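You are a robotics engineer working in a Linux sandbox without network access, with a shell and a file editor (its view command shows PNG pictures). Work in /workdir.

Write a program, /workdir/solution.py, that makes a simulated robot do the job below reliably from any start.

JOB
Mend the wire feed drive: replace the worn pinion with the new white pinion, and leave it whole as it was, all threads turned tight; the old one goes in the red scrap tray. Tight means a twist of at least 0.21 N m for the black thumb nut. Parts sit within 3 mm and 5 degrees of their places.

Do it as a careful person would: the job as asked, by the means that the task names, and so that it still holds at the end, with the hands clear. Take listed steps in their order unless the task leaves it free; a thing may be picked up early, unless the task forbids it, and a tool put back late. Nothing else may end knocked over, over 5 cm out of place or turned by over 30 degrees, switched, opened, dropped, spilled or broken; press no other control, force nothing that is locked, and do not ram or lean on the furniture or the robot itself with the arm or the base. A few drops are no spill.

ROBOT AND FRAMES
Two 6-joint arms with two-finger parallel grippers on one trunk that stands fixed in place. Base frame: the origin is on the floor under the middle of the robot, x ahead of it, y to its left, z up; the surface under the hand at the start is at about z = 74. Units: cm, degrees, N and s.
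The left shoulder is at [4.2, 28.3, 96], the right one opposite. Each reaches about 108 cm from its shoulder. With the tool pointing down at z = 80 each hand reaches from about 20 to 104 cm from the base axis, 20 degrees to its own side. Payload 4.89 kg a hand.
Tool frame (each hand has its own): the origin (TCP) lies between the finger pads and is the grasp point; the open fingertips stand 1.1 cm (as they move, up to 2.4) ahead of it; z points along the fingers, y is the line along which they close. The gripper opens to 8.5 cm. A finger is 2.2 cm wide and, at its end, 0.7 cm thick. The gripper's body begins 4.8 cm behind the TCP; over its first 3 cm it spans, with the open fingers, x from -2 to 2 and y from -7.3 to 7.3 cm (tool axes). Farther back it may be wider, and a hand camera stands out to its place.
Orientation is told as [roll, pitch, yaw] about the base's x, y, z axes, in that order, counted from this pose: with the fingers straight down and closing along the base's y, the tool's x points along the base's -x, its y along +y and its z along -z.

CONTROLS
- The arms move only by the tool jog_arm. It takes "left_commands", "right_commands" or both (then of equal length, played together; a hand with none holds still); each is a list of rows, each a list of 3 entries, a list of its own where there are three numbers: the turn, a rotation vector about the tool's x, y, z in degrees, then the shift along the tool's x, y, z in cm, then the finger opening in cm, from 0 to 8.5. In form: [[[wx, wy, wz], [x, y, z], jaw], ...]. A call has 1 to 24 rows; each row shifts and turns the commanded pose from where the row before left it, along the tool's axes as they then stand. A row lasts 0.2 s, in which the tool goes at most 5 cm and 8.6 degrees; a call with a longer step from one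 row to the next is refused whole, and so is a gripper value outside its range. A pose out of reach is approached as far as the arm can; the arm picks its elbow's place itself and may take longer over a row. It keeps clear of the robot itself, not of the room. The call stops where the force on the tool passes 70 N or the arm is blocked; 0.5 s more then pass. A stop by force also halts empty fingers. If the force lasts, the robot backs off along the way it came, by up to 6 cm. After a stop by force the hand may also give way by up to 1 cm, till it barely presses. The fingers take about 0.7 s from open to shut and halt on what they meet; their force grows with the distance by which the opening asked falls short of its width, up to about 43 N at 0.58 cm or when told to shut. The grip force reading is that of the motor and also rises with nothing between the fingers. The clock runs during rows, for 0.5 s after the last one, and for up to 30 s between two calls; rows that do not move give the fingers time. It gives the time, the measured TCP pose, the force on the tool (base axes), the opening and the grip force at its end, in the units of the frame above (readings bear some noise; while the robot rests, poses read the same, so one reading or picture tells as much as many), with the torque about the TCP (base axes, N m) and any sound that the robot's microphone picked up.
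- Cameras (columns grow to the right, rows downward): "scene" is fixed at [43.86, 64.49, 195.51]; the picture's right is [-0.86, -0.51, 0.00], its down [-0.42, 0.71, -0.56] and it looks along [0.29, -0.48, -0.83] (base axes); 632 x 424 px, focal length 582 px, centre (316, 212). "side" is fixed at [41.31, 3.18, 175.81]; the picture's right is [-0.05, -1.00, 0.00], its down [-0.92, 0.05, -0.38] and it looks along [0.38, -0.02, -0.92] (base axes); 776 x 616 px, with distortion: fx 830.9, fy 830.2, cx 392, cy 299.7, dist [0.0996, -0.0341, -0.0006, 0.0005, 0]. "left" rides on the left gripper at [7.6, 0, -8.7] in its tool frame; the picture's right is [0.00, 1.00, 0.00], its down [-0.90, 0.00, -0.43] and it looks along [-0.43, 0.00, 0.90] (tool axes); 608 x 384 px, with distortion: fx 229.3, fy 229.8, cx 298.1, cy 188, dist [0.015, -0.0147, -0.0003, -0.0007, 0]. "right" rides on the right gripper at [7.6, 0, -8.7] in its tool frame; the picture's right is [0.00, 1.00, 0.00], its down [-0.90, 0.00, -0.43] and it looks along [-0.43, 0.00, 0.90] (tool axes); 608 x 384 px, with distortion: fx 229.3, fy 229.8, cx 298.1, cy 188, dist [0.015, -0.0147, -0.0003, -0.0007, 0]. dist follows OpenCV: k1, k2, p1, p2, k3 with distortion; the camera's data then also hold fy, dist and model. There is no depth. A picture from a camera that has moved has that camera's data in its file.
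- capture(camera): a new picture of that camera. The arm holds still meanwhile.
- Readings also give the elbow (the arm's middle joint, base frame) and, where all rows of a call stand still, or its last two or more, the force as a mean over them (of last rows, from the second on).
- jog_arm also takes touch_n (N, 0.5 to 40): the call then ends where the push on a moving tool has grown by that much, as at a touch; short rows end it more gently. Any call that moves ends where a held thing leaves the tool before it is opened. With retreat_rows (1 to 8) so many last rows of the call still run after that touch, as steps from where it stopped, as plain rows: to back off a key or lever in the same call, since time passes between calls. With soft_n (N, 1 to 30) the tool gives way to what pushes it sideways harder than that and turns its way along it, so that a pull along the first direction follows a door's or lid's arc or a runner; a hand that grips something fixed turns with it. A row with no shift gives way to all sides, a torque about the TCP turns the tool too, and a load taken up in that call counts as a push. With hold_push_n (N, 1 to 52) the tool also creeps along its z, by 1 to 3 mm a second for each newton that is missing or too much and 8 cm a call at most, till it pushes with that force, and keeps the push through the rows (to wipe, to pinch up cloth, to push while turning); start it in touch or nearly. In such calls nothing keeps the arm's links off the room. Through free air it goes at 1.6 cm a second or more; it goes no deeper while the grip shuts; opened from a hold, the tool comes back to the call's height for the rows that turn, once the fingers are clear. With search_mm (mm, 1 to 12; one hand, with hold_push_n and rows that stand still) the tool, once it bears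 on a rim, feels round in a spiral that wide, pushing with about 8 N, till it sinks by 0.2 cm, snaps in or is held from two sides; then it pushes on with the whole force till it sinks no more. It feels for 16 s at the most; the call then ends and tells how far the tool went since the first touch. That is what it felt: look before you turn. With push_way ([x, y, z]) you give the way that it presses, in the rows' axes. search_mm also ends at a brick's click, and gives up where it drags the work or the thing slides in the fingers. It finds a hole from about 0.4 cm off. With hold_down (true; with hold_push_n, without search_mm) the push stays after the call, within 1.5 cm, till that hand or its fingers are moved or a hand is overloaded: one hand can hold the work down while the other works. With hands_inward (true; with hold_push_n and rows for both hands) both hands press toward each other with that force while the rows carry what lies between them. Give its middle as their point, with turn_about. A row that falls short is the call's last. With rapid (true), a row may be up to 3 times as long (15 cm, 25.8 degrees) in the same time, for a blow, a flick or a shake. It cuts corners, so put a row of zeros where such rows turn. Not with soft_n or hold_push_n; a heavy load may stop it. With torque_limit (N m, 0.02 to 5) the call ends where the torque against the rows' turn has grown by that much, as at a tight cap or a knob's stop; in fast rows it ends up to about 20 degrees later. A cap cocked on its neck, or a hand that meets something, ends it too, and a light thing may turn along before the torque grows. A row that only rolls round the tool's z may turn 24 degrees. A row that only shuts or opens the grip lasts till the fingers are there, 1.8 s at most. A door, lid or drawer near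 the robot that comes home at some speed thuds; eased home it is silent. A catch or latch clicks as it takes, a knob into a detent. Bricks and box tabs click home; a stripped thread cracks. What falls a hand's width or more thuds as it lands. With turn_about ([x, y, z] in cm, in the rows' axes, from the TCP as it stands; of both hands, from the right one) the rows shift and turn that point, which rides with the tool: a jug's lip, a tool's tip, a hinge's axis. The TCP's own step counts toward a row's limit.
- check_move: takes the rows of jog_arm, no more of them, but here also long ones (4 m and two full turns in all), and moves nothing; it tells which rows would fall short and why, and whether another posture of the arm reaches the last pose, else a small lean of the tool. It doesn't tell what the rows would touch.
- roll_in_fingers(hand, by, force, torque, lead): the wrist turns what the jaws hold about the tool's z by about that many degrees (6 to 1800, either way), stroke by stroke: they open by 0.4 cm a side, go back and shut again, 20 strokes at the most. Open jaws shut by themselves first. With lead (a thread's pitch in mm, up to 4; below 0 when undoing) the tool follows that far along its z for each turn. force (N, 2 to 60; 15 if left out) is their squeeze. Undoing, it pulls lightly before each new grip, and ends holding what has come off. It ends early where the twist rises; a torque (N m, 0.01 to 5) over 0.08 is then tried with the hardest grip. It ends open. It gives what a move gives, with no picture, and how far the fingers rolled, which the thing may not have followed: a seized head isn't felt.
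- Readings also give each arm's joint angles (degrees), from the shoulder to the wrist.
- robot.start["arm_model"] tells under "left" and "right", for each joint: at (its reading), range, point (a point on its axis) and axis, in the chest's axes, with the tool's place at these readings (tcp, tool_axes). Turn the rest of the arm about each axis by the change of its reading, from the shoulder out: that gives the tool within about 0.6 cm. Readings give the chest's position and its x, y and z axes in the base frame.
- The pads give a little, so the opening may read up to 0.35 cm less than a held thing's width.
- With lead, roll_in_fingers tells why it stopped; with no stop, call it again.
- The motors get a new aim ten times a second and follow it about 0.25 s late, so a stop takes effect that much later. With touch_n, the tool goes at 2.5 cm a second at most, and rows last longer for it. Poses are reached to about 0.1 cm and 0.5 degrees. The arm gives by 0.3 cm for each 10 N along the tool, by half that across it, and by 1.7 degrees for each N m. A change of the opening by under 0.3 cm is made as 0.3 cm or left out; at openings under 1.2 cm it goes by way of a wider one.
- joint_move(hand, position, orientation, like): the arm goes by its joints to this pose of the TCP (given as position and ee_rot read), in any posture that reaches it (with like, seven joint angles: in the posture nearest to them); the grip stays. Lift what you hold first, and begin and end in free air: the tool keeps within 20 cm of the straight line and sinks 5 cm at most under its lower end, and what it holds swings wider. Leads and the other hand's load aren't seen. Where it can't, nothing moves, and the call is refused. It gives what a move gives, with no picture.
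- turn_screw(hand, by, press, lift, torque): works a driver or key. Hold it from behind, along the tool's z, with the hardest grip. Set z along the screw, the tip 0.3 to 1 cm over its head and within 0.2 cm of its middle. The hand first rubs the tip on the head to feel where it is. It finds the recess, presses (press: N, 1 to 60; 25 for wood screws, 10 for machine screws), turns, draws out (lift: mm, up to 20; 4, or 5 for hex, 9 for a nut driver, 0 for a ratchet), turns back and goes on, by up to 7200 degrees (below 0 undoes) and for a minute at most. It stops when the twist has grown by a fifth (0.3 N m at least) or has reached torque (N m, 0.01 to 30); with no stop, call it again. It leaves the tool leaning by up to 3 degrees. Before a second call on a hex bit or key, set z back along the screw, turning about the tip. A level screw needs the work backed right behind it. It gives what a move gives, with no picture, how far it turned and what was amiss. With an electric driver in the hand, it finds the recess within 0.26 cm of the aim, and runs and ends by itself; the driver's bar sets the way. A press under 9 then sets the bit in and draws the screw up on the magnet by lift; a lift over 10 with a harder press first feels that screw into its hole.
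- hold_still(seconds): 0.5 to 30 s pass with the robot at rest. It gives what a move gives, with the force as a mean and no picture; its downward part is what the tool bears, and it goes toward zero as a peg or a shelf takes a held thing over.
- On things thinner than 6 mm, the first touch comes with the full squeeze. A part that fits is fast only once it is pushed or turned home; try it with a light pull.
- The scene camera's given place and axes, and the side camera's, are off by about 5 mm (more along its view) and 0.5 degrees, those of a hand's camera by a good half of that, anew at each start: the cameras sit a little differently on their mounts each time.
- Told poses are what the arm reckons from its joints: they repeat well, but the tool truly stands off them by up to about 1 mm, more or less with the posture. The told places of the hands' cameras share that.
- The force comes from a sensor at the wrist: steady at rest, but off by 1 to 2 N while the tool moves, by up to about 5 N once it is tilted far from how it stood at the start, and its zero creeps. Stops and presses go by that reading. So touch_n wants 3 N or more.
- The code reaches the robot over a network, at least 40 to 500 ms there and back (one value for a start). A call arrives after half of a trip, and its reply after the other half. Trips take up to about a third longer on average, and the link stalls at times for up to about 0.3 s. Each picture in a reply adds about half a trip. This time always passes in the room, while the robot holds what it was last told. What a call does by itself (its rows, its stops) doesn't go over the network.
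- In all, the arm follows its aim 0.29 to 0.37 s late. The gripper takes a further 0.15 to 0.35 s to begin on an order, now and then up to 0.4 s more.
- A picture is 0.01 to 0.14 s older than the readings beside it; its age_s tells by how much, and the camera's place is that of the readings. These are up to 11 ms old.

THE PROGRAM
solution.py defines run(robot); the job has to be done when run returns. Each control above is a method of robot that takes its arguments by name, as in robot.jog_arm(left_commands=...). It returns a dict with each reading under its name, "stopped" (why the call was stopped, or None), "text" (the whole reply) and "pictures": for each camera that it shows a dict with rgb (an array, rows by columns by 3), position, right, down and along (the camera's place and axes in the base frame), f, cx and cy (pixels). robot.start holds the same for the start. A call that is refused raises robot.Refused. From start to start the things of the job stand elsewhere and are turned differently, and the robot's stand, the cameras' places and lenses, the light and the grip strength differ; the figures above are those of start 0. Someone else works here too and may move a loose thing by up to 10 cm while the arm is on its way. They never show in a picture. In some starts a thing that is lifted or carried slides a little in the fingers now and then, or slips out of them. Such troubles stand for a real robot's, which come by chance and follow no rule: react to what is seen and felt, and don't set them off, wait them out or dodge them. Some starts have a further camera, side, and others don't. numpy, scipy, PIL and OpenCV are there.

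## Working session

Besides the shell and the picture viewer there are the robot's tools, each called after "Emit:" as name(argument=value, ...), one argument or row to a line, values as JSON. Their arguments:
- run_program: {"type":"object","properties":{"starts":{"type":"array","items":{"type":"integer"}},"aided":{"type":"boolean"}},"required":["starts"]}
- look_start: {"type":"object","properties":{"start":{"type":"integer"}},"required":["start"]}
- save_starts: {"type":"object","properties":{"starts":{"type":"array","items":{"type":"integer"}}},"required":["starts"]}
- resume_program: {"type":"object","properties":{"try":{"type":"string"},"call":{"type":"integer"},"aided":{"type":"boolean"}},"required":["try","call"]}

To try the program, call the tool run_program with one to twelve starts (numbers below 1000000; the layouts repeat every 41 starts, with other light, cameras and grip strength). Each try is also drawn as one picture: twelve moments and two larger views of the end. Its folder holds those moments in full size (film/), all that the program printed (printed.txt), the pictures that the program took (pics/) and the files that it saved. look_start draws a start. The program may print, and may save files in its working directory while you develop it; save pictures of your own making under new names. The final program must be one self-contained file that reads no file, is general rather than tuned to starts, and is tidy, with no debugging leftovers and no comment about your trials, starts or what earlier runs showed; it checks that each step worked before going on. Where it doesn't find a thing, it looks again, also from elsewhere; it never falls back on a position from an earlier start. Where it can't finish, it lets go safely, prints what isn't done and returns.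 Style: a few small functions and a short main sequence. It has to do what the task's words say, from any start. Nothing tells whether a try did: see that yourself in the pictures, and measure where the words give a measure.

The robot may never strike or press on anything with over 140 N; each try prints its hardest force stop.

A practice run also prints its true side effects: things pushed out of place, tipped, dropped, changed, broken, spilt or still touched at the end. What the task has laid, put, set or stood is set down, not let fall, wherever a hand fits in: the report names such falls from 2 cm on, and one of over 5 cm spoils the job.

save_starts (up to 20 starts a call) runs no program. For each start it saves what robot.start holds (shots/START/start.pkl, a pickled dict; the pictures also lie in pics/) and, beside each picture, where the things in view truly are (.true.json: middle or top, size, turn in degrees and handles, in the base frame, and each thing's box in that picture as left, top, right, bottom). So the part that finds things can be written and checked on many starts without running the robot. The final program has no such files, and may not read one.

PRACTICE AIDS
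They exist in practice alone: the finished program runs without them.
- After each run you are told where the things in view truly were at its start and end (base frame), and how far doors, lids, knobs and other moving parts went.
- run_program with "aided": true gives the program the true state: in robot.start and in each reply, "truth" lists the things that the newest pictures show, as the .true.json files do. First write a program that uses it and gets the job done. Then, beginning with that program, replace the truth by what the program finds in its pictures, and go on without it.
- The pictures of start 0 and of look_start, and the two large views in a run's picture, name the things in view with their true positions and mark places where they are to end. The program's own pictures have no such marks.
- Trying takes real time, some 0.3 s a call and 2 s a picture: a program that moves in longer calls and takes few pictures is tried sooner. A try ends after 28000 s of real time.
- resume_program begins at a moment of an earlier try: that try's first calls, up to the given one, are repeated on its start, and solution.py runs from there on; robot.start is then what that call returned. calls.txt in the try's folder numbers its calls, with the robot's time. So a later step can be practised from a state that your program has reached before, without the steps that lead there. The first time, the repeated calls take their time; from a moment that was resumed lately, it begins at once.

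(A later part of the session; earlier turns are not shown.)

View /workdir/v/a.png

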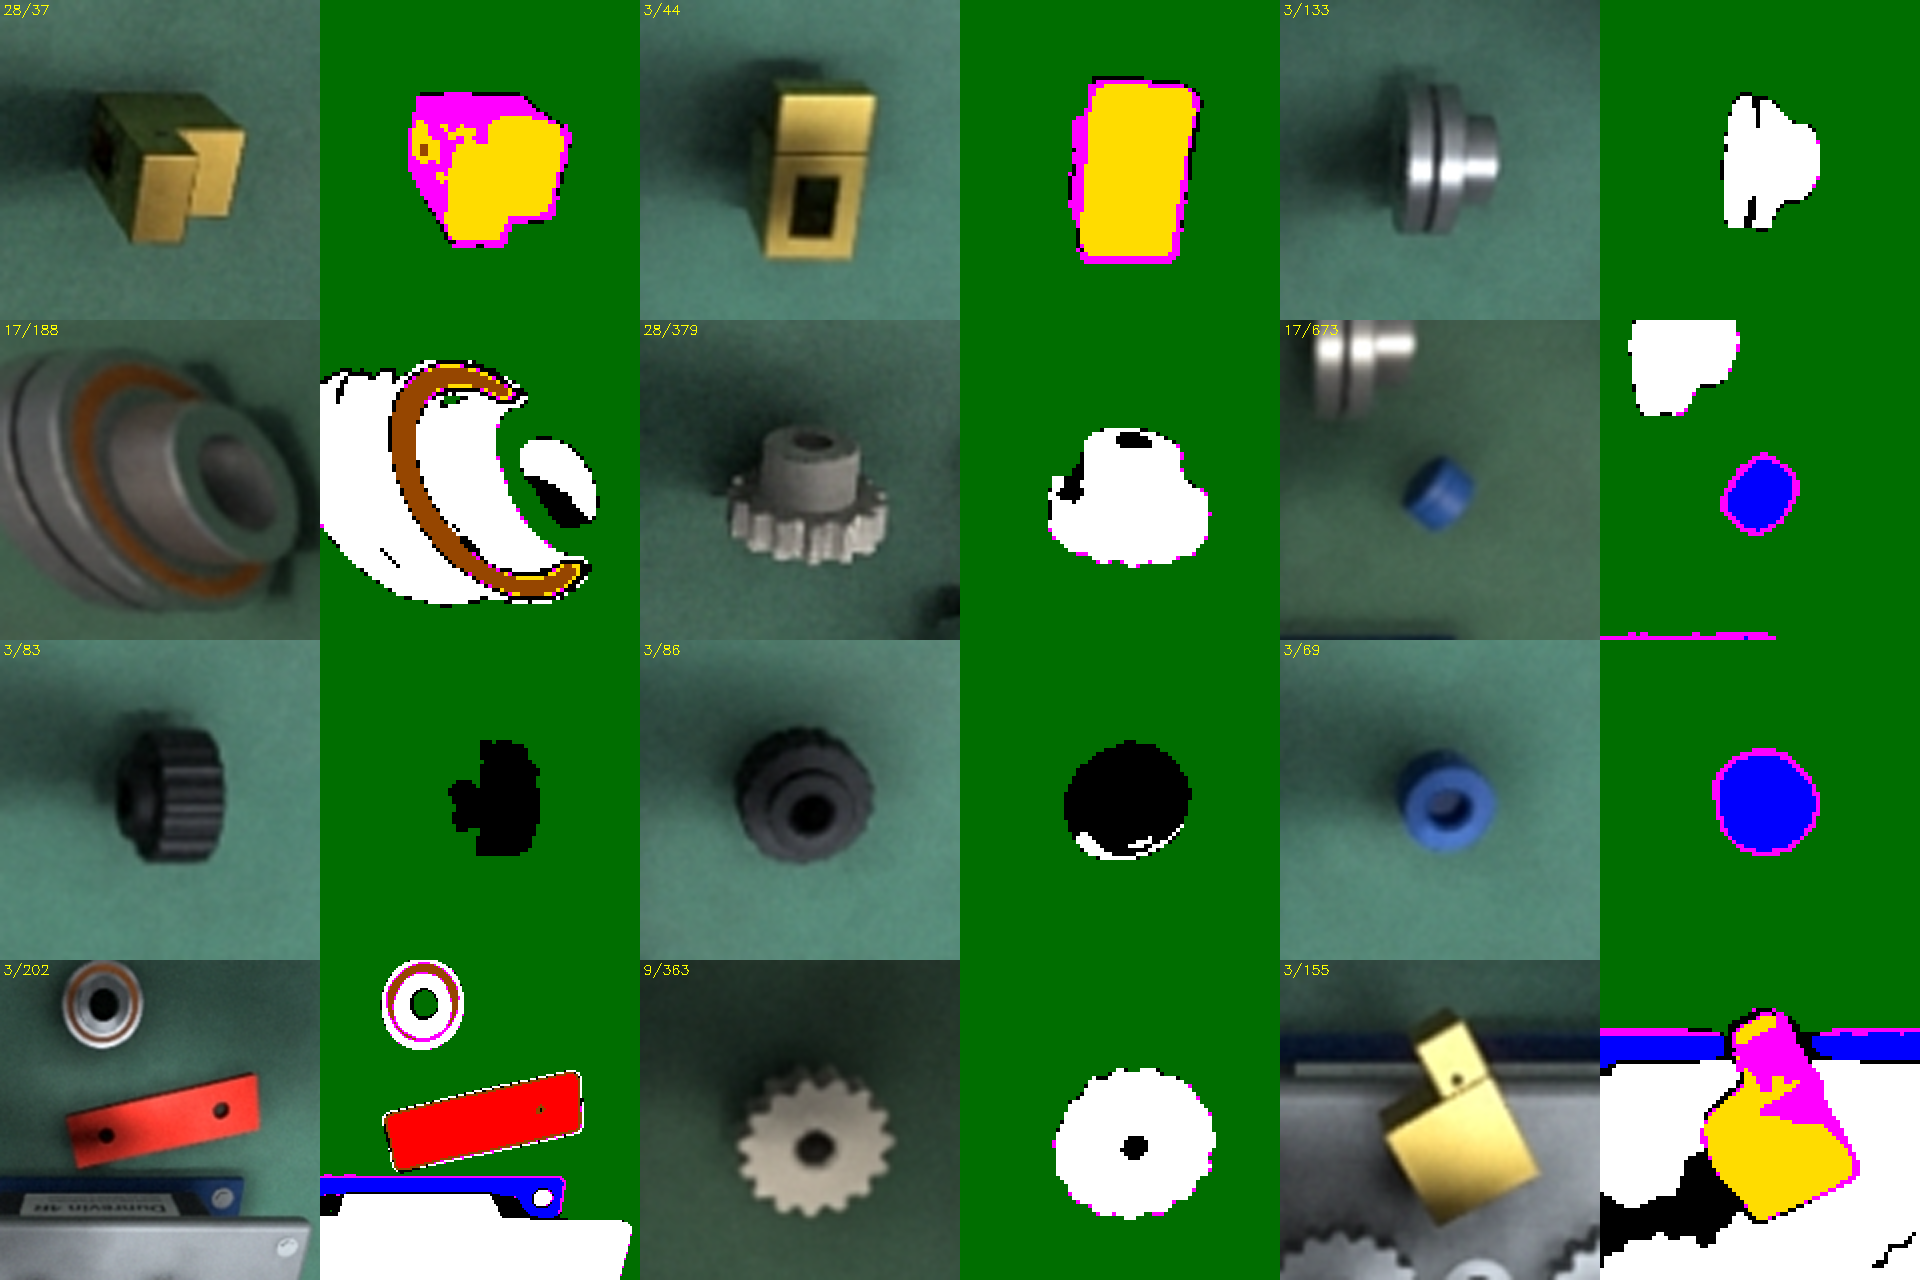

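```bash
cd /workdir; ls; ls src dev runs; cat build.sh; cat src/0_head.py src/a_eye.py
```

```text
__pycache__
build.sh
dev
pics
runs
shots
solution.py
src
start0
v
dev:
base.py
calib.pkl
draw.py
e1.py
e2.py
e3.py
e4.py
e5.py
e6.py
e7.py
e8.py
ev.py
eye.py
fit1.py
fit2.py
hooks.py
lg.sh
lib.py
mont.py
src_v1
t1.py
t2.py
t3.py
t4.py
t5.py
t6.py
t7.py
t8.py
tail.py
x_flip.py
x_upright.py

runs:
003_start0
004_start0
005_start0
006_start0
007_start0
008_start0
009_start0
010_start1
010_start14
010_start2
010_start29
010_start3
010_start33
010_start7
010_start9
011_start0
012_start42
012_start43
012_start44
012_start45
013_start42
013_start43
013_start44
013_start45
014_start17
014_start28
014_start3
014_start9
015_start17
015_start28
015_start3
015_start9

src:
0_head.py
a_eye.py
b_things.py
c_arm.py
d_find.py
e_act.py
z_job.py
#!/bin/sh
# build.sh dev|final
cd /workdir
if [ "$1" = final ]; then cat src/[0a-z]_*.py | grep -v '#DEV$' > solution.py
else cat src/0_*.py dev/hooks.py src/[a-z]_*.py $2 dev/tail.py > solution.py; fi
python -m py_compile solution.py && wc -l solution.py
"""Mends the wire feed drive: strips it, scraps the worn pinion and builds it up with the white one.

Units are cm, degrees and N. Poses are 4 x 4 matrices, in the base frame unless told otherwise.
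Things are found by their colour and then placed exactly by fitting their edges to a hand's picture.
"""
from dataclasses import dataclass, replace
from itertools import product

import cv2
import numpy as np
from numpy.linalg import inv, norm
from scipy.spatial.transform import Rotation

# ------------------------------------------------------------------ geometry

DOWN = np.diag([-1.0, 1.0, -1.0, 1.0])


def pose(x=0.0, y=0.0, z=0.0, roll=0.0, pitch=0.0, yaw=0.0):
    T = np.eye(4)
    T[:3, :3] = Rotation.from_euler("xyz", [roll, pitch, yaw], degrees=True).as_matrix()
    T[:3, 3] = x, y, z
    return T


def numbers(T):
    """The six numbers that pose() takes."""
    return np.r_[T[:3, 3], Rotation.from_matrix(T[:3, :3]).as_euler("xyz", degrees=True)]


def apply(T, points):
    return np.asarray(points, float) @ T[:3, :3].T + T[:3, 3]


def apart(A, B):
    """The level distance between two poses."""
    return norm(A[:2, 3] - B[:2, 3])


def raised(T, z):
    """The pose, brought to height z."""
    return pose(z=z - T[2, 3]) @ T


def yaw_of(T):
    return np.degrees(np.arctan2(-T[0, 1], T[1, 1]))


def tilt_of(T):
    return np.degrees(np.arccos(np.clip(T[2, 2], -1, 1)))


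def disc(r, z0, z1, x=0.0, y=0.0):
    """A shape is a list of upright discs and boxes; those without height are mere markings."""
    return True, np.array([x, y, (z0 + z1) / 2]), np.array([r, r, (z1 - z0) / 2])


def box(half_x, half_y, z0, z1, x=0.0, y=0.0):
    return False, np.array([x, y, (z0 + z1) / 2]), np.array([half_x, half_y, (z1 - z0) / 2])


def solids(shape):
    return [piece for piece in shape if piece[2][2] > 0]


def entry(shape, origin, rays, margin):
    """Where each ray first enters the shape, in ray lengths (inf: never)."""
    first = np.full(len(rays), np.inf)
    rays = np.where(np.abs(rays) < 1e-9, 1e-9, rays)
    for is_round, centre, half in solids(shape):
        start, half = origin - centre, half + margin
        ends = np.stack([(-half - start) / rays, (half - start) / rays])
        near, far = ends.min(0).max(1), ends.max(0).min(1)
        if is_round:
            a, b = (rays[:, :2] ** 2).sum(1), rays[:, :2] @ start[:2]
            root = b * b - a * (start[:2] @ start[:2] - half[0] ** 2)
            chord = np.sqrt(np.maximum(root, 0))
            near = np.maximum(near, (-b - chord) / a)
            far = np.where(root > 0, np.minimum(far, (chord - b) / a), -1)
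        first = np.where((near < far) & (near > 0), np.minimum(first, near), first)
    return first


def edges(shape, eye=(99, 0, 0)):
    """Points on the shape's edges and outlines, with their tangents, for an eye in its frame."""
    points, tangents, lines = [], [], []
    for is_round, centre, half in shape:
        up = half * [0, 0, 1]
        faces = [centre - up, centre + up] if half[2] else [centre]
        if is_round:
            a = np.linspace(0, 2 * np.pi, int(np.clip(half[0] * 32, 16, 64)), endpoint=False)
            points += [face + half[0] * np.c_[np.cos(a), np.sin(a), 0 * a] for face in faces]
            tangents += [np.c_[-np.sin(a), np.cos(a), 0 * a]] * len(faces)
            x, y, _ = eye - centre
            a = np.arctan2(y, x) + np.array([-1, 1]) * np.arccos(half[0] / max(half[0], np.hypot(x, y)))
            corners = half[0] * np.c_[np.cos(a), np.sin(a), 0 * a]
        else:
            corners = half * [[1, 1, 0], [1, -1, 0], [-1, -1, 0], [-1, 1, 0]]
            lines += [(face + corners[k], face + corners[k - 1]) for face in faces for k in range(4)]
        lines += [(faces[0] + corner, faces[1] + corner) for corner in corners if half[2]]
    for a, b in lines:
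        n = int(np.clip(norm(b - a) / 0.2, 2, 30))
        points.append(a + np.linspace(0.1, 0.9, n)[:, None] * (b - a))
        tangents.append(np.tile((b - a) / norm(b - a), (n, 1)))
    return np.vstack(points), np.vstack(tangents)


def bounds(shape, T):
    """The low and the high corner of the box round the shape at T."""
    points = apply(T, edges(shape)[0])
    return points.min(0), points.max(0)


def distance(shape, points):
    """How near the points come to the shape; below zero inside it."""
    nearest = np.inf
    for is_round, centre, half in solids(shape):
        out = np.abs(points - centre)
        out = np.c_[norm(out[:, :2], axis=1), out[:, 2]] - half[1:] if is_round else out - half
        nearest = min(nearest, (norm(np.maximum(out, 0), axis=1) + np.minimum(out.max(1), 0)).min())
    return nearest


def gap(body, others):
    """The least gap between a body and the others. A body is a pair of shape and pose."""
    return min(distance(shape, apply(inv(T) @ U, edges(solids(other))[0]))
               for each in others for (shape, T), (other, U) in ((body, each), (each, body)))


def gripper(opening):
    """The fingers, the palm and the camera in the tool's frame, a little oversize."""
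    tip = np.sqrt(5.715 ** 2 - (opening / 2 - 0.48) ** 2) - 3.35
    shape = [box(3.8, 3.8, -16, -6.6), box(2.2, 3.0, -12, -6.6, x=7.6)]
    for side in (-1, 1):
        shape += [box(1.15, 0.42, tip - 3.8, tip, y=side * (opening / 2 + 0.33)),
                  box(0.9, 0.5, tip - 4, tip - 0.7, y=side * (opening / 2 + 1.0)),
                  box(1.8, 1.0, -8, tip - 3.7, y=side * (opening / 2 + 1.05)),
                  box(1.6, 2.1, -8, tip - 4.7, y=side * (opening / 2 + 2.8))]
    return shape


# -------------------------------------------------------------------- seeing

MAT = np.array([64.0, 100.0, 84.0])


def colour_masks(rgb):
    """Which pixels show which colour, with the light's cast taken out by way of the green mat."""
    rgb = cv2.GaussianBlur(rgb, (0, 0), 0.9) + 1
    hue, sat, _ = cv2.split(cv2.cvtColor(rgb, cv2.COLOR_RGB2HSV))
    green = rgb[(np.abs(hue - 145) < 45) & (sat > 0.18)]
    if len(green) > 2000:
        rgb = (rgb * MAT / MAT[1] / np.median(green / green[:, 1:2], axis=0)).astype(np.float32)
    hue, sat, value = cv2.split(cv2.cvtColor(rgb, cv2.COLOR_RGB2HSV))

    def tinted(middle, span, least):
        return (np.abs((hue - middle + 180) % 360 - 180) < span) & (sat > least)

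    mat = tinted(154, 24, 0.22)
    lit = mat & (value > 30)
    light = cv2.blur(np.where(lit, value, 0.01 * np.median(value)), (61, 61)) / cv2.blur(np.where(lit, 1, 0.01), (61, 61))
    brown = tinted(23, 14, 0.3)
    return {"mat": mat, "red": tinted(-2, 14, 0.5), "brass": tinted(62, 29, 0.4), "brown": brown,
            "blue": tinted(222, 20, 0.35), "steel": (sat < 0.2) | brown,
            "black": ~mat & (sat < 0.35) & (value < 0.95 * light), "white": (sat < 0.2) & (value > 0.6 * light)}


class View:
    """One picture of a hand's camera, with the hand that stands in it."""

    def __init__(self, picture, tool, opening, correction):
        self.rgb = picture["rgb"].astype(np.float32)
        self.size = np.array(self.rgb.shape[1::-1])
        self.colours = colour_masks(self.rgb)
        self.lens = np.array([[picture["f"], 0, picture["cx"]],
                              [0, picture.get("fy", picture["f"]), picture["cy"]], [0, 0, 1]])
        self.distortion = np.array(picture.get("dist", np.zeros(5)), float)
        told = np.eye(4)
        told[:3] = np.c_[picture["right"], picture["down"], picture["along"], picture["position"]]
        self.correction, self.camera = correction, told @ correction
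        self.eye = self.camera[:3, 3]
        self.hand = (gripper(opening), tool)

    def project(self, points):
        seen = apply(inv(self.camera), points)
        x, y = (seen[:, :2] / np.maximum(seen[:, 2:], 1e-3)).T
        k1, k2, p1, p2, k3 = self.distortion
        r2 = np.minimum(x * x + y * y, 3.0)
        k = 1 + r2 * (k1 + r2 * (k2 + r2 * k3))
        x, y = x * k + 2 * p1 * x * y + p2 * (r2 + 2 * x * x), y * k + p1 * (r2 + 2 * y * y) + 2 * p2 * x * y
        return np.c_[x, y, np.ones(len(x))] @ self.lens[:2].T

    def rays(self, pixels):
        flat = cv2.undistortPoints(np.asarray(pixels, float).reshape(-1, 1, 2), self.lens, self.distortion)[:, 0]
        return np.c_[flat, np.ones(len(flat))] @ self.camera[:3, :3].T

    def depth(self, bodies, rays, margin=0.0):
        """Where the rays first meet one of the bodies."""
        return np.min([entry(shape, apply(inv(T), self.eye), rays @ T[:3, :3], margin) for shape, T in bodies], axis=0)

    def shows(self, points, bodies):
        """Which of the points lie in the picture, hidden neither by the hand nor by the bodies."""
        pixels = self.project(points)
        inside = ((pixels > 6) & (pixels < self.size - 6)).all(1)
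        return inside & (self.depth([self.hand, *bodies], points - self.eye, -0.02) > 0.999)

    def sample(self, image, points):
        at = self.project(points).astype(np.float32)
        return cv2.remap(image.astype(np.float32), at[:, :1], at[:, 1:], cv2.INTER_LINEAR)[:, 0]

    def patches(self, colour, z, bridge=0.3):
        """The patches of a colour as rectangles at height z: (pose with y along its length, length, width)."""
        size = max(1, int(bridge * self.lens[0, 0] / (self.eye[2] - z))) | 1
        mask = cv2.morphologyEx(self.colours[colour].astype(np.uint8), cv2.MORPH_OPEN, np.ones((3, 3)))
        mask = cv2.morphologyEx(mask, cv2.MORPH_CLOSE, cv2.getStructuringElement(cv2.MORPH_ELLIPSE, (size, size)))
        for outline in cv2.findContours(mask, cv2.RETR_CCOMP, cv2.CHAIN_APPROX_NONE)[0]:
            rays = self.rays(outline)
            if cv2.contourArea(outline, True) < -20 and rays[:, 2].max() < -0.2:
                flat = self.eye[:2] + rays[:, :2] * (z - self.eye[2]) / rays[:, 2:]
                (x, y), sides, angle = cv2.minAreaRect(flat.astype(np.float32))
                yield pose(x, y, z, yaw=angle - 90 * (sides[0] > sides[1])), max(sides), min(sides)

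    def match(self, shape, T, others, reach):
        """The shape's visible edge points, where the picture has them (pixels, normals) and how clearly (0 to 1)."""
        points, tangents = edges(shape, apply(inv(T), self.eye))
        pixels = self.project(apply(T, points))
        along = self.project(apply(T, points + 0.01 * tangents)) - pixels
        keep = self.shows(apply(T, points), [(shape, T), *others]) & (norm(along, axis=1) > 0.01)
        points, pixels, along = points[keep], pixels[keep], along[keep]
        normals = along[:, ::-1] * [1, -1] / norm(along, axis=1)[:, None]
        if not keep.any():
            return points, pixels, normals, np.zeros(0)
        offsets = np.arange(-reach - 1, reach + 1.01, 0.5)
        at = (pixels[:, None] + offsets[:, None] * normals[:, None]).astype(np.float32)
        colour = cv2.remap(self.rgb, at[..., 0], at[..., 1], cv2.INTER_CUBIC, borderMode=cv2.BORDER_REPLICATE)
        step = norm(colour[:, 2:] - colour[:, :-2], axis=2)
        peak = (step[:, 1:-1] >= step[:, :-2]) & (step[:, 1:-1] > step[:, 2:])
        best = (peak * np.sqrt(step[:, 1:-1]) * np.exp(-(offsets[2:-2] / (1.2 * reach)) ** 2)).argmax(1)
        rows = np.arange(len(best))
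        a, b, c = (step[rows, best + k] for k in range(3))
        offset = offsets[2 + best] + 0.25 * np.clip((a - c) / (a - 2 * b + c - 1e-6), -1, 1)
        clarity = peak[rows, best] * b / np.sqrt(colour[rows, best + 2].mean(1).clip(0) + 15) / 2
        return points, pixels + offset[:, None] * normals, normals, np.minimum(clarity, 1) ** 2


def fit(views, shape, start, spread, reaches, others=()):
    """Fits a shape's edges to the views; gives its pose, the camera's correction and how much of it was found.

    spread tells how far off the start may be: six numbers for the pose (base axes), then six for the camera.
    reaches tells, round by round, how many pixels far an edge is looked for.
    """
    spread = np.r_[spread, np.zeros(12 - len(spread))]
    free, x = np.flatnonzero(spread), np.zeros(12)
    pivot = pose(*apply(start, shape[0][1]))

    def moved(x):
        return pivot @ pose(*x[:6]) @ inv(pivot) @ start

    def placed(view, x):
        return view.camera @ inv(view.camera @ pose(*x[6:])) @ moved(x)

    for reach in reaches:
        normal, pull = np.diag(spread[free] ** -2.0), -x[free] / spread[free] ** 2
        found = []
        for view in views:
            points, pixels, normals, clarity = view.match(shape, placed(view, x), others, reach)

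            def misses(x):
                return ((pixels - view.project(apply(placed(view, x), points))) * normals).sum(1)

            miss = misses(x)
            slopes = np.array([(miss - misses(x + 1e-4 * np.eye(12)[k])) / 1e-4 for k in free])
            weight = clarity / (1 + (miss / (0.35 * reach)) ** 2) / reach ** 2
            normal, pull = normal + (slopes * weight) @ slopes.T, pull + slopes @ (weight * miss)
            found += list(clarity * np.exp(-(miss / 1.2) ** 2))
        x[free] += np.linalg.solve(normal, pull)
    return moved(x), pose(*x[6:]), np.array(found)
```

```bash
cd /workdir; cat src/b_things.py src/c_arm.py
```

```text
# ---------------------------------------------------------------- the things

# The drive's frame lies on the table under the pinion's shaft, with x toward the motor.
PLATE = [box(6.73, 9.7, 0, 7.07, x=2.17)]
FRAME = PLATE + [piece for s in (-1, 1) for piece in (
    disc(1.51, 7.8, 9.11, 6.72, 3.81 * s), box(0.83, 0.83, 7, 9.39, 2.07, 8.14 * s),
    disc(0.49, 7.09, 7.09, -3.61, 8.83 * s), disc(0.49, 7.09, 7.09, 8.03, 8.83 * s))]
FITTINGS = [disc(0.33, 7, 9.9), box(1.1, 1.0, 7, 8, x=3.45), box(0.55, 0.32, 8, 9.9, x=3.45), box(4.2, 2.7, 0, 6, x=13)] + [
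    piece for s in (-1, 1) for piece in (
        disc(1.7, 7, 7.85, y=3.2 * s), disc(0.62, 7, 10.3, y=3.2 * s), disc(0.36, 7, 12.8, y=3.2 * s))]
CARD = [box(2, 40, 0, 28, x=22)]
TRAY = [box(5, 7, 0, 0.4)] + [piece for s in (-1, 1) for piece in (box(0.15, 7, 0, 3, x=4.85 * s), box(5, 0.15, 0, 3, y=6.85 * s))]
TABLE = 74.0
PLATE_TOP, BAR_TOP, TRAY_FLOOR = 7.05, 11.4, 0.4
LOW, CLEAR = 4.5, 13.8      # over the table: above all loose parts, and above all of the drive
TRAVEL = 17.5               # over the table: the tool's height on its way
ROUND = tuple(range(0, 360, 30))


@dataclass(eq=False)
class Part:
    """A loose part. Its frame lies in its underside, on the axis of its bore."""
    name: str
    colour: str
    shape: list
    seat: np.ndarray            # its place in the drive's frame
    grip: np.ndarray            # the tool's pose in its frame
    width: float                # between the fingers
    turns: tuple                # about its axis, that leave it as it is
    rests: tuple                # roll and pitch with which it can lie if it is not upright
    pose: np.ndarray = None     # where it was last known to be
    fast: bool = True           # made fast in its seat

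    @property
    def body(self):
        return self.shape, self.pose


def make_parts():
    """The drive's parts in the order in which they come off, and the new pinion."""
    nut = Part("thumb nut", "black", [disc(1.38, 0.5, 1.6), disc(0.9, 0, 0.5), disc(0.41, 1.6, 1.6), disc(0.41, 0, 0)],
               pose(z=BAR_TOP), pose(z=2.62) @ DOWN, 2.7, ROUND, ((0, 90), (0, 180)))
    bar = Part("bearing bar", "red", [box(1.5, 5.2, 0, 1), disc(0.46, 1, 1, y=-3.2), disc(0.46, 1, 1, y=3.2)],
               pose(z=10.4), pose(z=2.52, yaw=90) @ DOWN, 3.0, (0, 180), ((0, -90),))
    roller = Part("feed roller", "steel", [disc(1.96, 0, 1.42), disc(1.16, 1.42, 2.43), disc(0.72, 2.43, 2.43), disc(0.72, 0, 0),
                                           disc(1.45, 1.42, 1.42), disc(1.73, 1.42, 1.42)],
                  pose(z=7.9), pose(z=3.88, yaw=90) @ DOWN, 2.28, ROUND, ((0, 90), (0, 128), (0, 180)))
    guide = Part("wire guide", "brass", [box(1.14, 0.9, 0, 2.33), box(0.59, 0.89, 0, 1.0, x=-1.73),
                                         box(0.68, 0.43, 2.33, 2.33), box(0.68, 0.43, 0, 0)],
                 pose(3.45, 0, 8.0), pose(z=3.0) @ DOWN, 1.82, (0,), ((90, 0), (-90, 0), (0, 90), (0, -132), (0, 180)))
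    cap = Part("cap", "blue", [disc(0.91, 0, 1.23), disc(0.4, 0, 0)],
               pose(z=9.0), pose(z=2.52, yaw=90) @ DOWN, 1.88, ROUND, ((0, 90), (0, 180)))
    worn = Part("worn pinion", "brown", [disc(1.42, 0, 0.8), disc(0.92, 0.8, 1.9), disc(0.42, 1.9, 1.9), disc(0.42, 0, 0)],
                pose(z=7.1), pose(z=3.32, yaw=90) @ DOWN, 1.85, tuple(range(0, 360, 24)), ((0, 90), (0, 114), (0, 180)))

    def pair(part):
        return [replace(part, name=f"{side} {part.name}", seat=pose(y=y) @ part.seat)
                for side, y in (("right", -3.2), ("left", 3.2))]

    return [*pair(nut), bar, *pair(roller), guide, cap, worn], replace(worn, name="white pinion", colour="white", fast=False)


class Bench:
    """What is known of the table: the poses of the drive, the tray and the parts, and the bare places."""

    def __init__(self, parts):
        self.parts, self.drive, self.tray, self.places = parts, None, None, []

    @property
    def table(self):
        return TABLE if self.drive is None else self.drive[2, 3]

    def bodies(self, but=None):
        """All that can hide something or be run into."""
        fixed = [(FRAME + FITTINGS, self.drive), (CARD, self.drive), (TRAY, self.tray)]
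        return [(shape, T) for shape, T in fixed + [p.body for p in self.parts if p is not but] if T is not None]

    def over_drive(self, T, margin=0.0):
        return distance(PLATE, apply(inv(self.drive), [T[:3, 3]]) * [1, 1, 0]) <= margin

    def over_tray(self, T):
        return self.tray is not None and (np.abs(apply(inv(self.tray), T[:3, 3])[:2]) < (4.7, 6.7)).all()

    def floor(self, T):
        return self.table + PLATE_TOP * self.over_drive(T) + TRAY_FLOOR * self.over_tray(T)

    def over_seat(self, part):
        """How far up its post the part sits (inf: it is not on its post)."""
        seat = self.drive @ part.seat
        turned = min(abs(yaw_of(inv(seat) @ part.pose @ pose(yaw=turn))) for turn in part.turns) * (len(part.turns) < 3)
        on_post = apart(seat, part.pose) < 0.3 and tilt_of(part.pose) < 5 and turned < 5
        return abs((part.pose - seat)[2, 3]) if on_post else np.inf


def whole_drive(parts):
    """The shape that the assembled drive shows from above."""
    shown = [p for p in parts if p.colour in ("black", "red", "brass")]
    return FRAME + [(is_round, apply(p.seat, centre), half) for p in shown for is_round, centre, half in p.shape]


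# ------------------------------------------------------------------- the arm

class Trouble(Exception):
    """A step went wrong; a fresh look and another try may mend it."""


def hand_pose(x, y, z, yaw=0.0, pitch=0.0):
    return pose(x, y, z, 0, pitch, yaw) @ DOWN


class Arm:
    def __init__(self, robot, side):
        self.robot, self.side, self.outward = robot, side, 1 if side == "left" else -1
        self.correction = np.eye(4)     # from the camera's told place to its true one
        self.part = self.hold = None    # what the fingers carry, and its pose in the tool's frame
        self.least_width = 0.0          # below which they have lost it
        self.sounds = []
        self.read(robot.start)
        self.jaw = min(self.width, 8.5)

    def read(self, reply):
        self.tool = pose(*reply[f"{self.side}_position"], *reply[f"{self.side}_ee_rot"]) @ DOWN
        self.width = reply[f"{self.side}_grip_width"]
        self.twist = reply[f"{self.side}_wrist_torque"][2]
        self.stopped = reply.get("stopped") or ""
        self.sounds.append(reply.get("heard") or "")
        self.reply = reply  #DEV

    def play(self, steps, **options):
        """Plays steps, each a pose in the tool's frame. Tells whether they were stopped."""
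        rows = [[Rotation.from_matrix(step[:3, :3]).as_rotvec(degrees=True).tolist(), step[:3, 3].tolist(), float(self.jaw)]
                for step in steps]
        for first in range(0, len(rows), 24):
            try:
                self.read(self.robot.jog_arm(**{f"{self.side}_commands": rows[first:first + 24]}, **options))
            except self.robot.Refused as refusal:
                raise Trouble(f"a move was refused: {refusal}")
            trace(self, options)  #DEV
            if self.part and (self.width < self.least_width or "left the tool" in self.stopped):
                raise Trouble(f"the {self.forget_part().name} slipped from the fingers")
            if self.stopped:
                return True
        return False

    def forget_part(self):
        part, self.part = self.part, None
        part.pose = self.tool @ self.hold
        return part

    def steps(self, goals, length, ease=(1.0,)):
        way = [numbers(self.tool @ DOWN)]
        for goal in goals:
            goal = numbers(goal @ DOWN)
            count = max(norm((goal - way[-1])[:3]) / length, norm((goal - way[-1])[3:]) / 8, 1)
            way += list(np.linspace(way[-1], goal, int(np.ceil(count)) + 1)[1:])
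        way[-1:] = [way[-2] + share * (way[-1] - way[-2]) for share in ease]
        return [inv(pose(*a) @ DOWN) @ pose(*b) @ DOWN for a, b in zip(way, way[1:])]

    def move(self, *goals, within=0.4):
        """Goes through free air, by way of the given poses."""
        for way in (goals, goals[-1:]):
            if self.play(self.steps(way, 2.5 if self.part else 4.0, ease=(0.6, 1.0, 1.0))):
                break
            if norm((self.tool - goals[-1])[:3, 3]) < within:
                return
        raise Trouble(f"the {self.side} hand did not get to {goals[-1][:3, 3].round()}")

    def feel(self, goal, force):
        """Goes slowly toward a pose until it meets that force. Tells whether it did."""
        return self.play(self.steps([goal], 0.3), touch_n=force)

    def spin(self, degrees, sink=0.0, per_row=24.0, **options):
        """Rolls clockwise as seen from above while it sinks. Gives the degrees rolled."""
        rows, before = max(1, int(np.ceil(abs(degrees) / per_row))), yaw_of(self.tool)
        self.play([pose(z=sink / rows, yaw=degrees / rows)] * rows, **options)
        return before - yaw_of(self.tool)

    def grip(self, opening):
        self.jaw = min(opening, 8.5)
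        self.play([np.eye(4)])

    def travel(self, goal, z, within=0.4):
        """Rises to height z, goes over the goal and sinks to it."""
        z = max(z, goal[2, 3])
        rise = [raised(self.tool, z)] if self.tool[2, 3] < z - 0.3 else []
        self.move(*rise, *([raised(goal, z)] if goal[2, 3] < z else []), goal, within=within)

    def look_from(self, goal, z):
        self.jaw = 8.5
        self.travel(goal, z, within=np.inf)
        picture = self.robot.capture(camera=self.side)["pictures"][self.side]
        keep_view(self, picture)  #DEV
        return View(picture, self.tool, self.width, self.correction)
```

```bash
cd /workdir; cat src/d_find.py
```

```text
# ------------------------------------------------------------------- finding

FINGERTIPS = 2.38   # shut, ahead of the tool's origin
SEARCH = [(-12, 0, 0), (0, 18, 0), (0, -18, 0), (8, 14, -90), (8, -14, 90), (-24, 16, 0), (-24, -16, 0), (0, 36, 0)]


def survey(arm, bench, places):
    """Wide views of the table from these places, one after the other."""
    for x, y in places:
        yield arm.look_from(hand_pose(x, y, bench.table + 32, pitch=-15), bench.table + TRAVEL)


def drive_in(view, shape):
    """The drive's pose if the view shows it, going by its red bar."""
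    guesses = [raised(T, TABLE) @ pose(yaw=turn) for T, length, width in view.patches("red", TABLE + BAR_TOP, 3.5)
               if 8.5 < length < 12.5 and width < 6.5 for turn in (0, 180)]
    fits = [fit([view], shape, T, (1, 1, 0.5, 0, 0, 10), (9, 7, 5, 4, 3, 2, 2)) for T in guesses]
    fits = [(found.sum(), T) for T, _, found in fits if len(found) > 150 and found.mean() > 0.35]
    note("drive_in", [(round(a), numbers(T)) for a, T in fits])  #DEV
    return max(fits, key=lambda pair: pair[0])[1] if fits else None


def tray_in(view, table):
    """The tray's pose if the view shows it whole."""
    for T, length, width in view.patches("red", table + 3, 1.0):
        corners = apply(T, [[-5, -7, 0], [-5, 7, 0], [5, -7, 0], [5, 7, 0]])
        if 12.5 < length < 17.5 and 8.5 < width < 13 and view.shows(corners, []).all():
            return fit([view], [box(5, 7, 0, 3)], raised(T, table), (1, 1, 0, 0, 0, 8), (9, 6, 4, 3, 2))[0]
    return None


def views_round(arm, T, yaws):
    x, y, z = T[:3, 3]
    return [arm.look_from(hand_pose(x, y + 2.5 * (-1) ** k, z + TRAVEL + 0.5, yaw), z + TRAVEL) for k, yaw in enumerate(yaws)]


def calibrate(arm, views, shape, T):
    """Learns from views all round a thing both where it is and where the camera sits on the hand."""
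    T, correction, found = fit(views, shape, T, (1, 1, 0, 0, 0, 3, 0.3, 0.3, 0.3, 0.4, 0.4, 0.4), (12, 9, 7, 5, 4, 3, 2, 2, 2))
    note("calibrate", numbers(T), numbers(correction), found.mean(), len(found))  #DEV
    if not len(found) or found.mean() < 0.45:
        raise Trouble(f"the {arm.side} camera's views do not agree")
    arm.correction = views[0].correction @ correction
    return T


def find_drive(arm, bench):
    """Finds the drive by eye and its height by touch."""
    shape = whole_drive(bench.parts)
    for view in survey(arm, bench, [(66, 12), (66, 32), (66, -8), (54, 12), (76, 22)]):
        T = drive_in(view, shape)
        if T is not None:
            break
    else:
        raise Trouble("the drive was not found")
    views = views_round(arm, raised(T, TABLE), (-135, -45, 45, 130))
    T = calibrate(arm, views, shape, raised(T, TABLE))
    tips_on_bar = T @ hand_pose(0, 0, BAR_TOP + FINGERTIPS, 90)
    arm.grip(0.0)
    arm.travel(pose(z=2) @ tips_on_bar, TABLE + TRAVEL)
    if not arm.feel(pose(z=-2) @ tips_on_bar, 4):
        raise Trouble("the drive was not felt where it was seen")
    bench.drive = calibrate(arm, views, shape, pose(z=(arm.tool - tips_on_bar)[2, 3]) @ T)
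    arm.move(raised(arm.tool, bench.table + TRAVEL))
    for part in bench.parts:
        if part.fast:
            part.pose = bench.drive @ part.seat
    return True


def find_tray(arm, bench):
    x, y = (bench.drive @ pose(0, 30 * arm.outward) if bench.tray is None else bench.tray)[:2, 3]
    for view in survey(arm, bench, [(x - 8, y), (x - 8, y - 15), (x - 8, y + 15), (x - 20, y)]):
        bench.tray = tray_in(view, bench.table)
        note("tray", None if bench.tray is None else numbers(bench.tray))  #DEV
        if bench.tray is not None:
            return
    raise Trouble("the tray was not found")


def find_bare_places(arm, bench):
    """Notes where the mat in front of the drive is bare."""
    view = arm.look_from(bench.drive @ hand_pose(-16, 0, TRAVEL + 8), bench.table + TRAVEL)
    patch = np.mgrid[-3:3.1:0.3, -3:3.1:0.3, 0:1].reshape(3, -1).T
    places = [bench.drive @ pose(x, y) for x in range(-28, -13, 2) for y in range(-24, 33, 2)]
    bench.places = [T for T in places
                    if view.sample(view.colours["mat"], apply(T, patch)).min() > 0.5 and view.shows(apply(T, patch), []).all()]


def colours_seen(view, part, T, others):
    """For each pixel that would show the part, were it at T, whether it has the part's colour."""
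    corners = view.project(apply(T, edges(part.shape)[0]))
    low, high = np.clip([corners.min(0), corners.max(0)], 0, view.size - 1).astype(int)
    pixels = np.mgrid[low[0]:high[0] + 1, low[1]:high[1] + 1].reshape(2, -1).T
    rays = view.rays(pixels)
    x, y = pixels[view.depth([(part.shape, T)], rays) < view.depth([view.hand, *others], rays)].T
    return view.colours[part.colour][y, x]


def lying_poses(part):
    """The ways in which the part can lie on a level floor, with its middle over the origin."""
    for roll, pitch in ((0, 0), *part.rests):
        for yaw in ROUND if pitch % 180 or len(part.turns) < 3 else [0]:
            T = pose(roll=roll, pitch=pitch, yaw=yaw)
            low, high = bounds(part.shape, T)
            yield pose(*-(low + high)[:2] / 2, -low[2]) @ T


def guesses(views, bench, part):
    """Poses that the part may have, each with its spread: where it was, its seat, and the patches of its colour."""
    turn = 15 * (len(part.turns) < 3)
    if part.pose is not None:
        yield bench.drive @ part.seat, (0.1, 0.1, 0.5, 0, 0, turn)
    span = np.subtract(*bounds(part.shape, np.eye(4))[::-1]).max()
    tried = []
    for view, level in product(views, (0, PLATE_TOP)):
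        for T, length, _ in view.patches(part.colour, bench.table + level + 1, 0.6):
            before_card = apply(inv(bench.drive), T[:3, 3])[0] < 20
            fresh = all(apart(T, other) > 0.6 for other in tried)
            if 0.55 * span < length < 1.8 * span and bench.over_drive(T) == (level > 0) and before_card and fresh:
                tried.append(T)
                for lying in lying_poses(part):
                    yield pose(*T[:2, 3], bench.floor(T)) @ lying, (0.5, 0.5, 0.03, 0, 0, 15 * (tilt_of(lying) % 180 > 1) or turn)


def part_in(views, bench, part):
    """The part's pose if the views show it."""
    others = bench.bodies(but=part)
    best, best_score = None, 0.0
    ranks = []  #DEV
    for guess, spread in guesses(views, bench, part):
        taken = any(p is not part and p.pose is not None and norm((p.pose - guess)[:3, 3]) < 1 for p in bench.parts)
        if taken or not any(view.shows(guess[None, :3, 3], []).all() for view in views):
            continue
        T, _, found = fit(views, part.shape, guess, spread, (7, 5, 3, 2, 2), others)
        colours = np.concatenate([colours_seen(view, part, T, others) for view in views])
        score = (found - 0.25).sum() + 0.1 * (colours - 0.5).sum()
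        if len(found) and len(colours): ranks.append((score, found.mean(), len(found), colours.mean(), T))  #DEV
        if score > best_score and len(found) > 20 and found.mean() > 0.4 and colours.mean() > 0.5:
            best, best_score = T, score
    show_ranks(ranks, bench, part)  #DEV
    return best


def leads(arm, bench, part):
    """Where to look closely for a part: where it was last, and then wherever wide views round the drive show it."""
    if part.pose is not None:
        yield part.pose, 0
    for x, y, yaw in SEARCH:
        view = arm.look_from(bench.drive @ hand_pose(x, arm.outward * y, TRAVEL + 8, arm.outward * yaw), bench.table + TRAVEL)
        T = part_in([view], bench, part)
        if T is not None:
            yield T, arm.outward * yaw


def find(arm, bench, part):
    """Finds where a part is and how it lies, from two close views."""
    for lead, yaw in leads(arm, bench, part):
        for _ in range(2):
            stands = [pose(*lead[:2, 3], bench.table, yaw=yaw) @ hand_pose(0, y, 0) for y in (5, -5)]
            z = bench.table + (TRAVEL if any(bench.over_drive(T, 9) for T in stands) else 10)
            views = [arm.look_from(raised(T, z), level) for T, level in zip(stands, (bench.table + TRAVEL, z))]
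            T = part_in(views, bench, part)
            if T is None:
                break
            if apart(T, lead) < 4:
                note("found", part.name, numbers(inv(bench.drive) @ T), "tilt", round(tilt_of(T)))  #DEV
                part.pose = T
                return
            lead = T
    raise Trouble(f"the {part.name} was not found")
```

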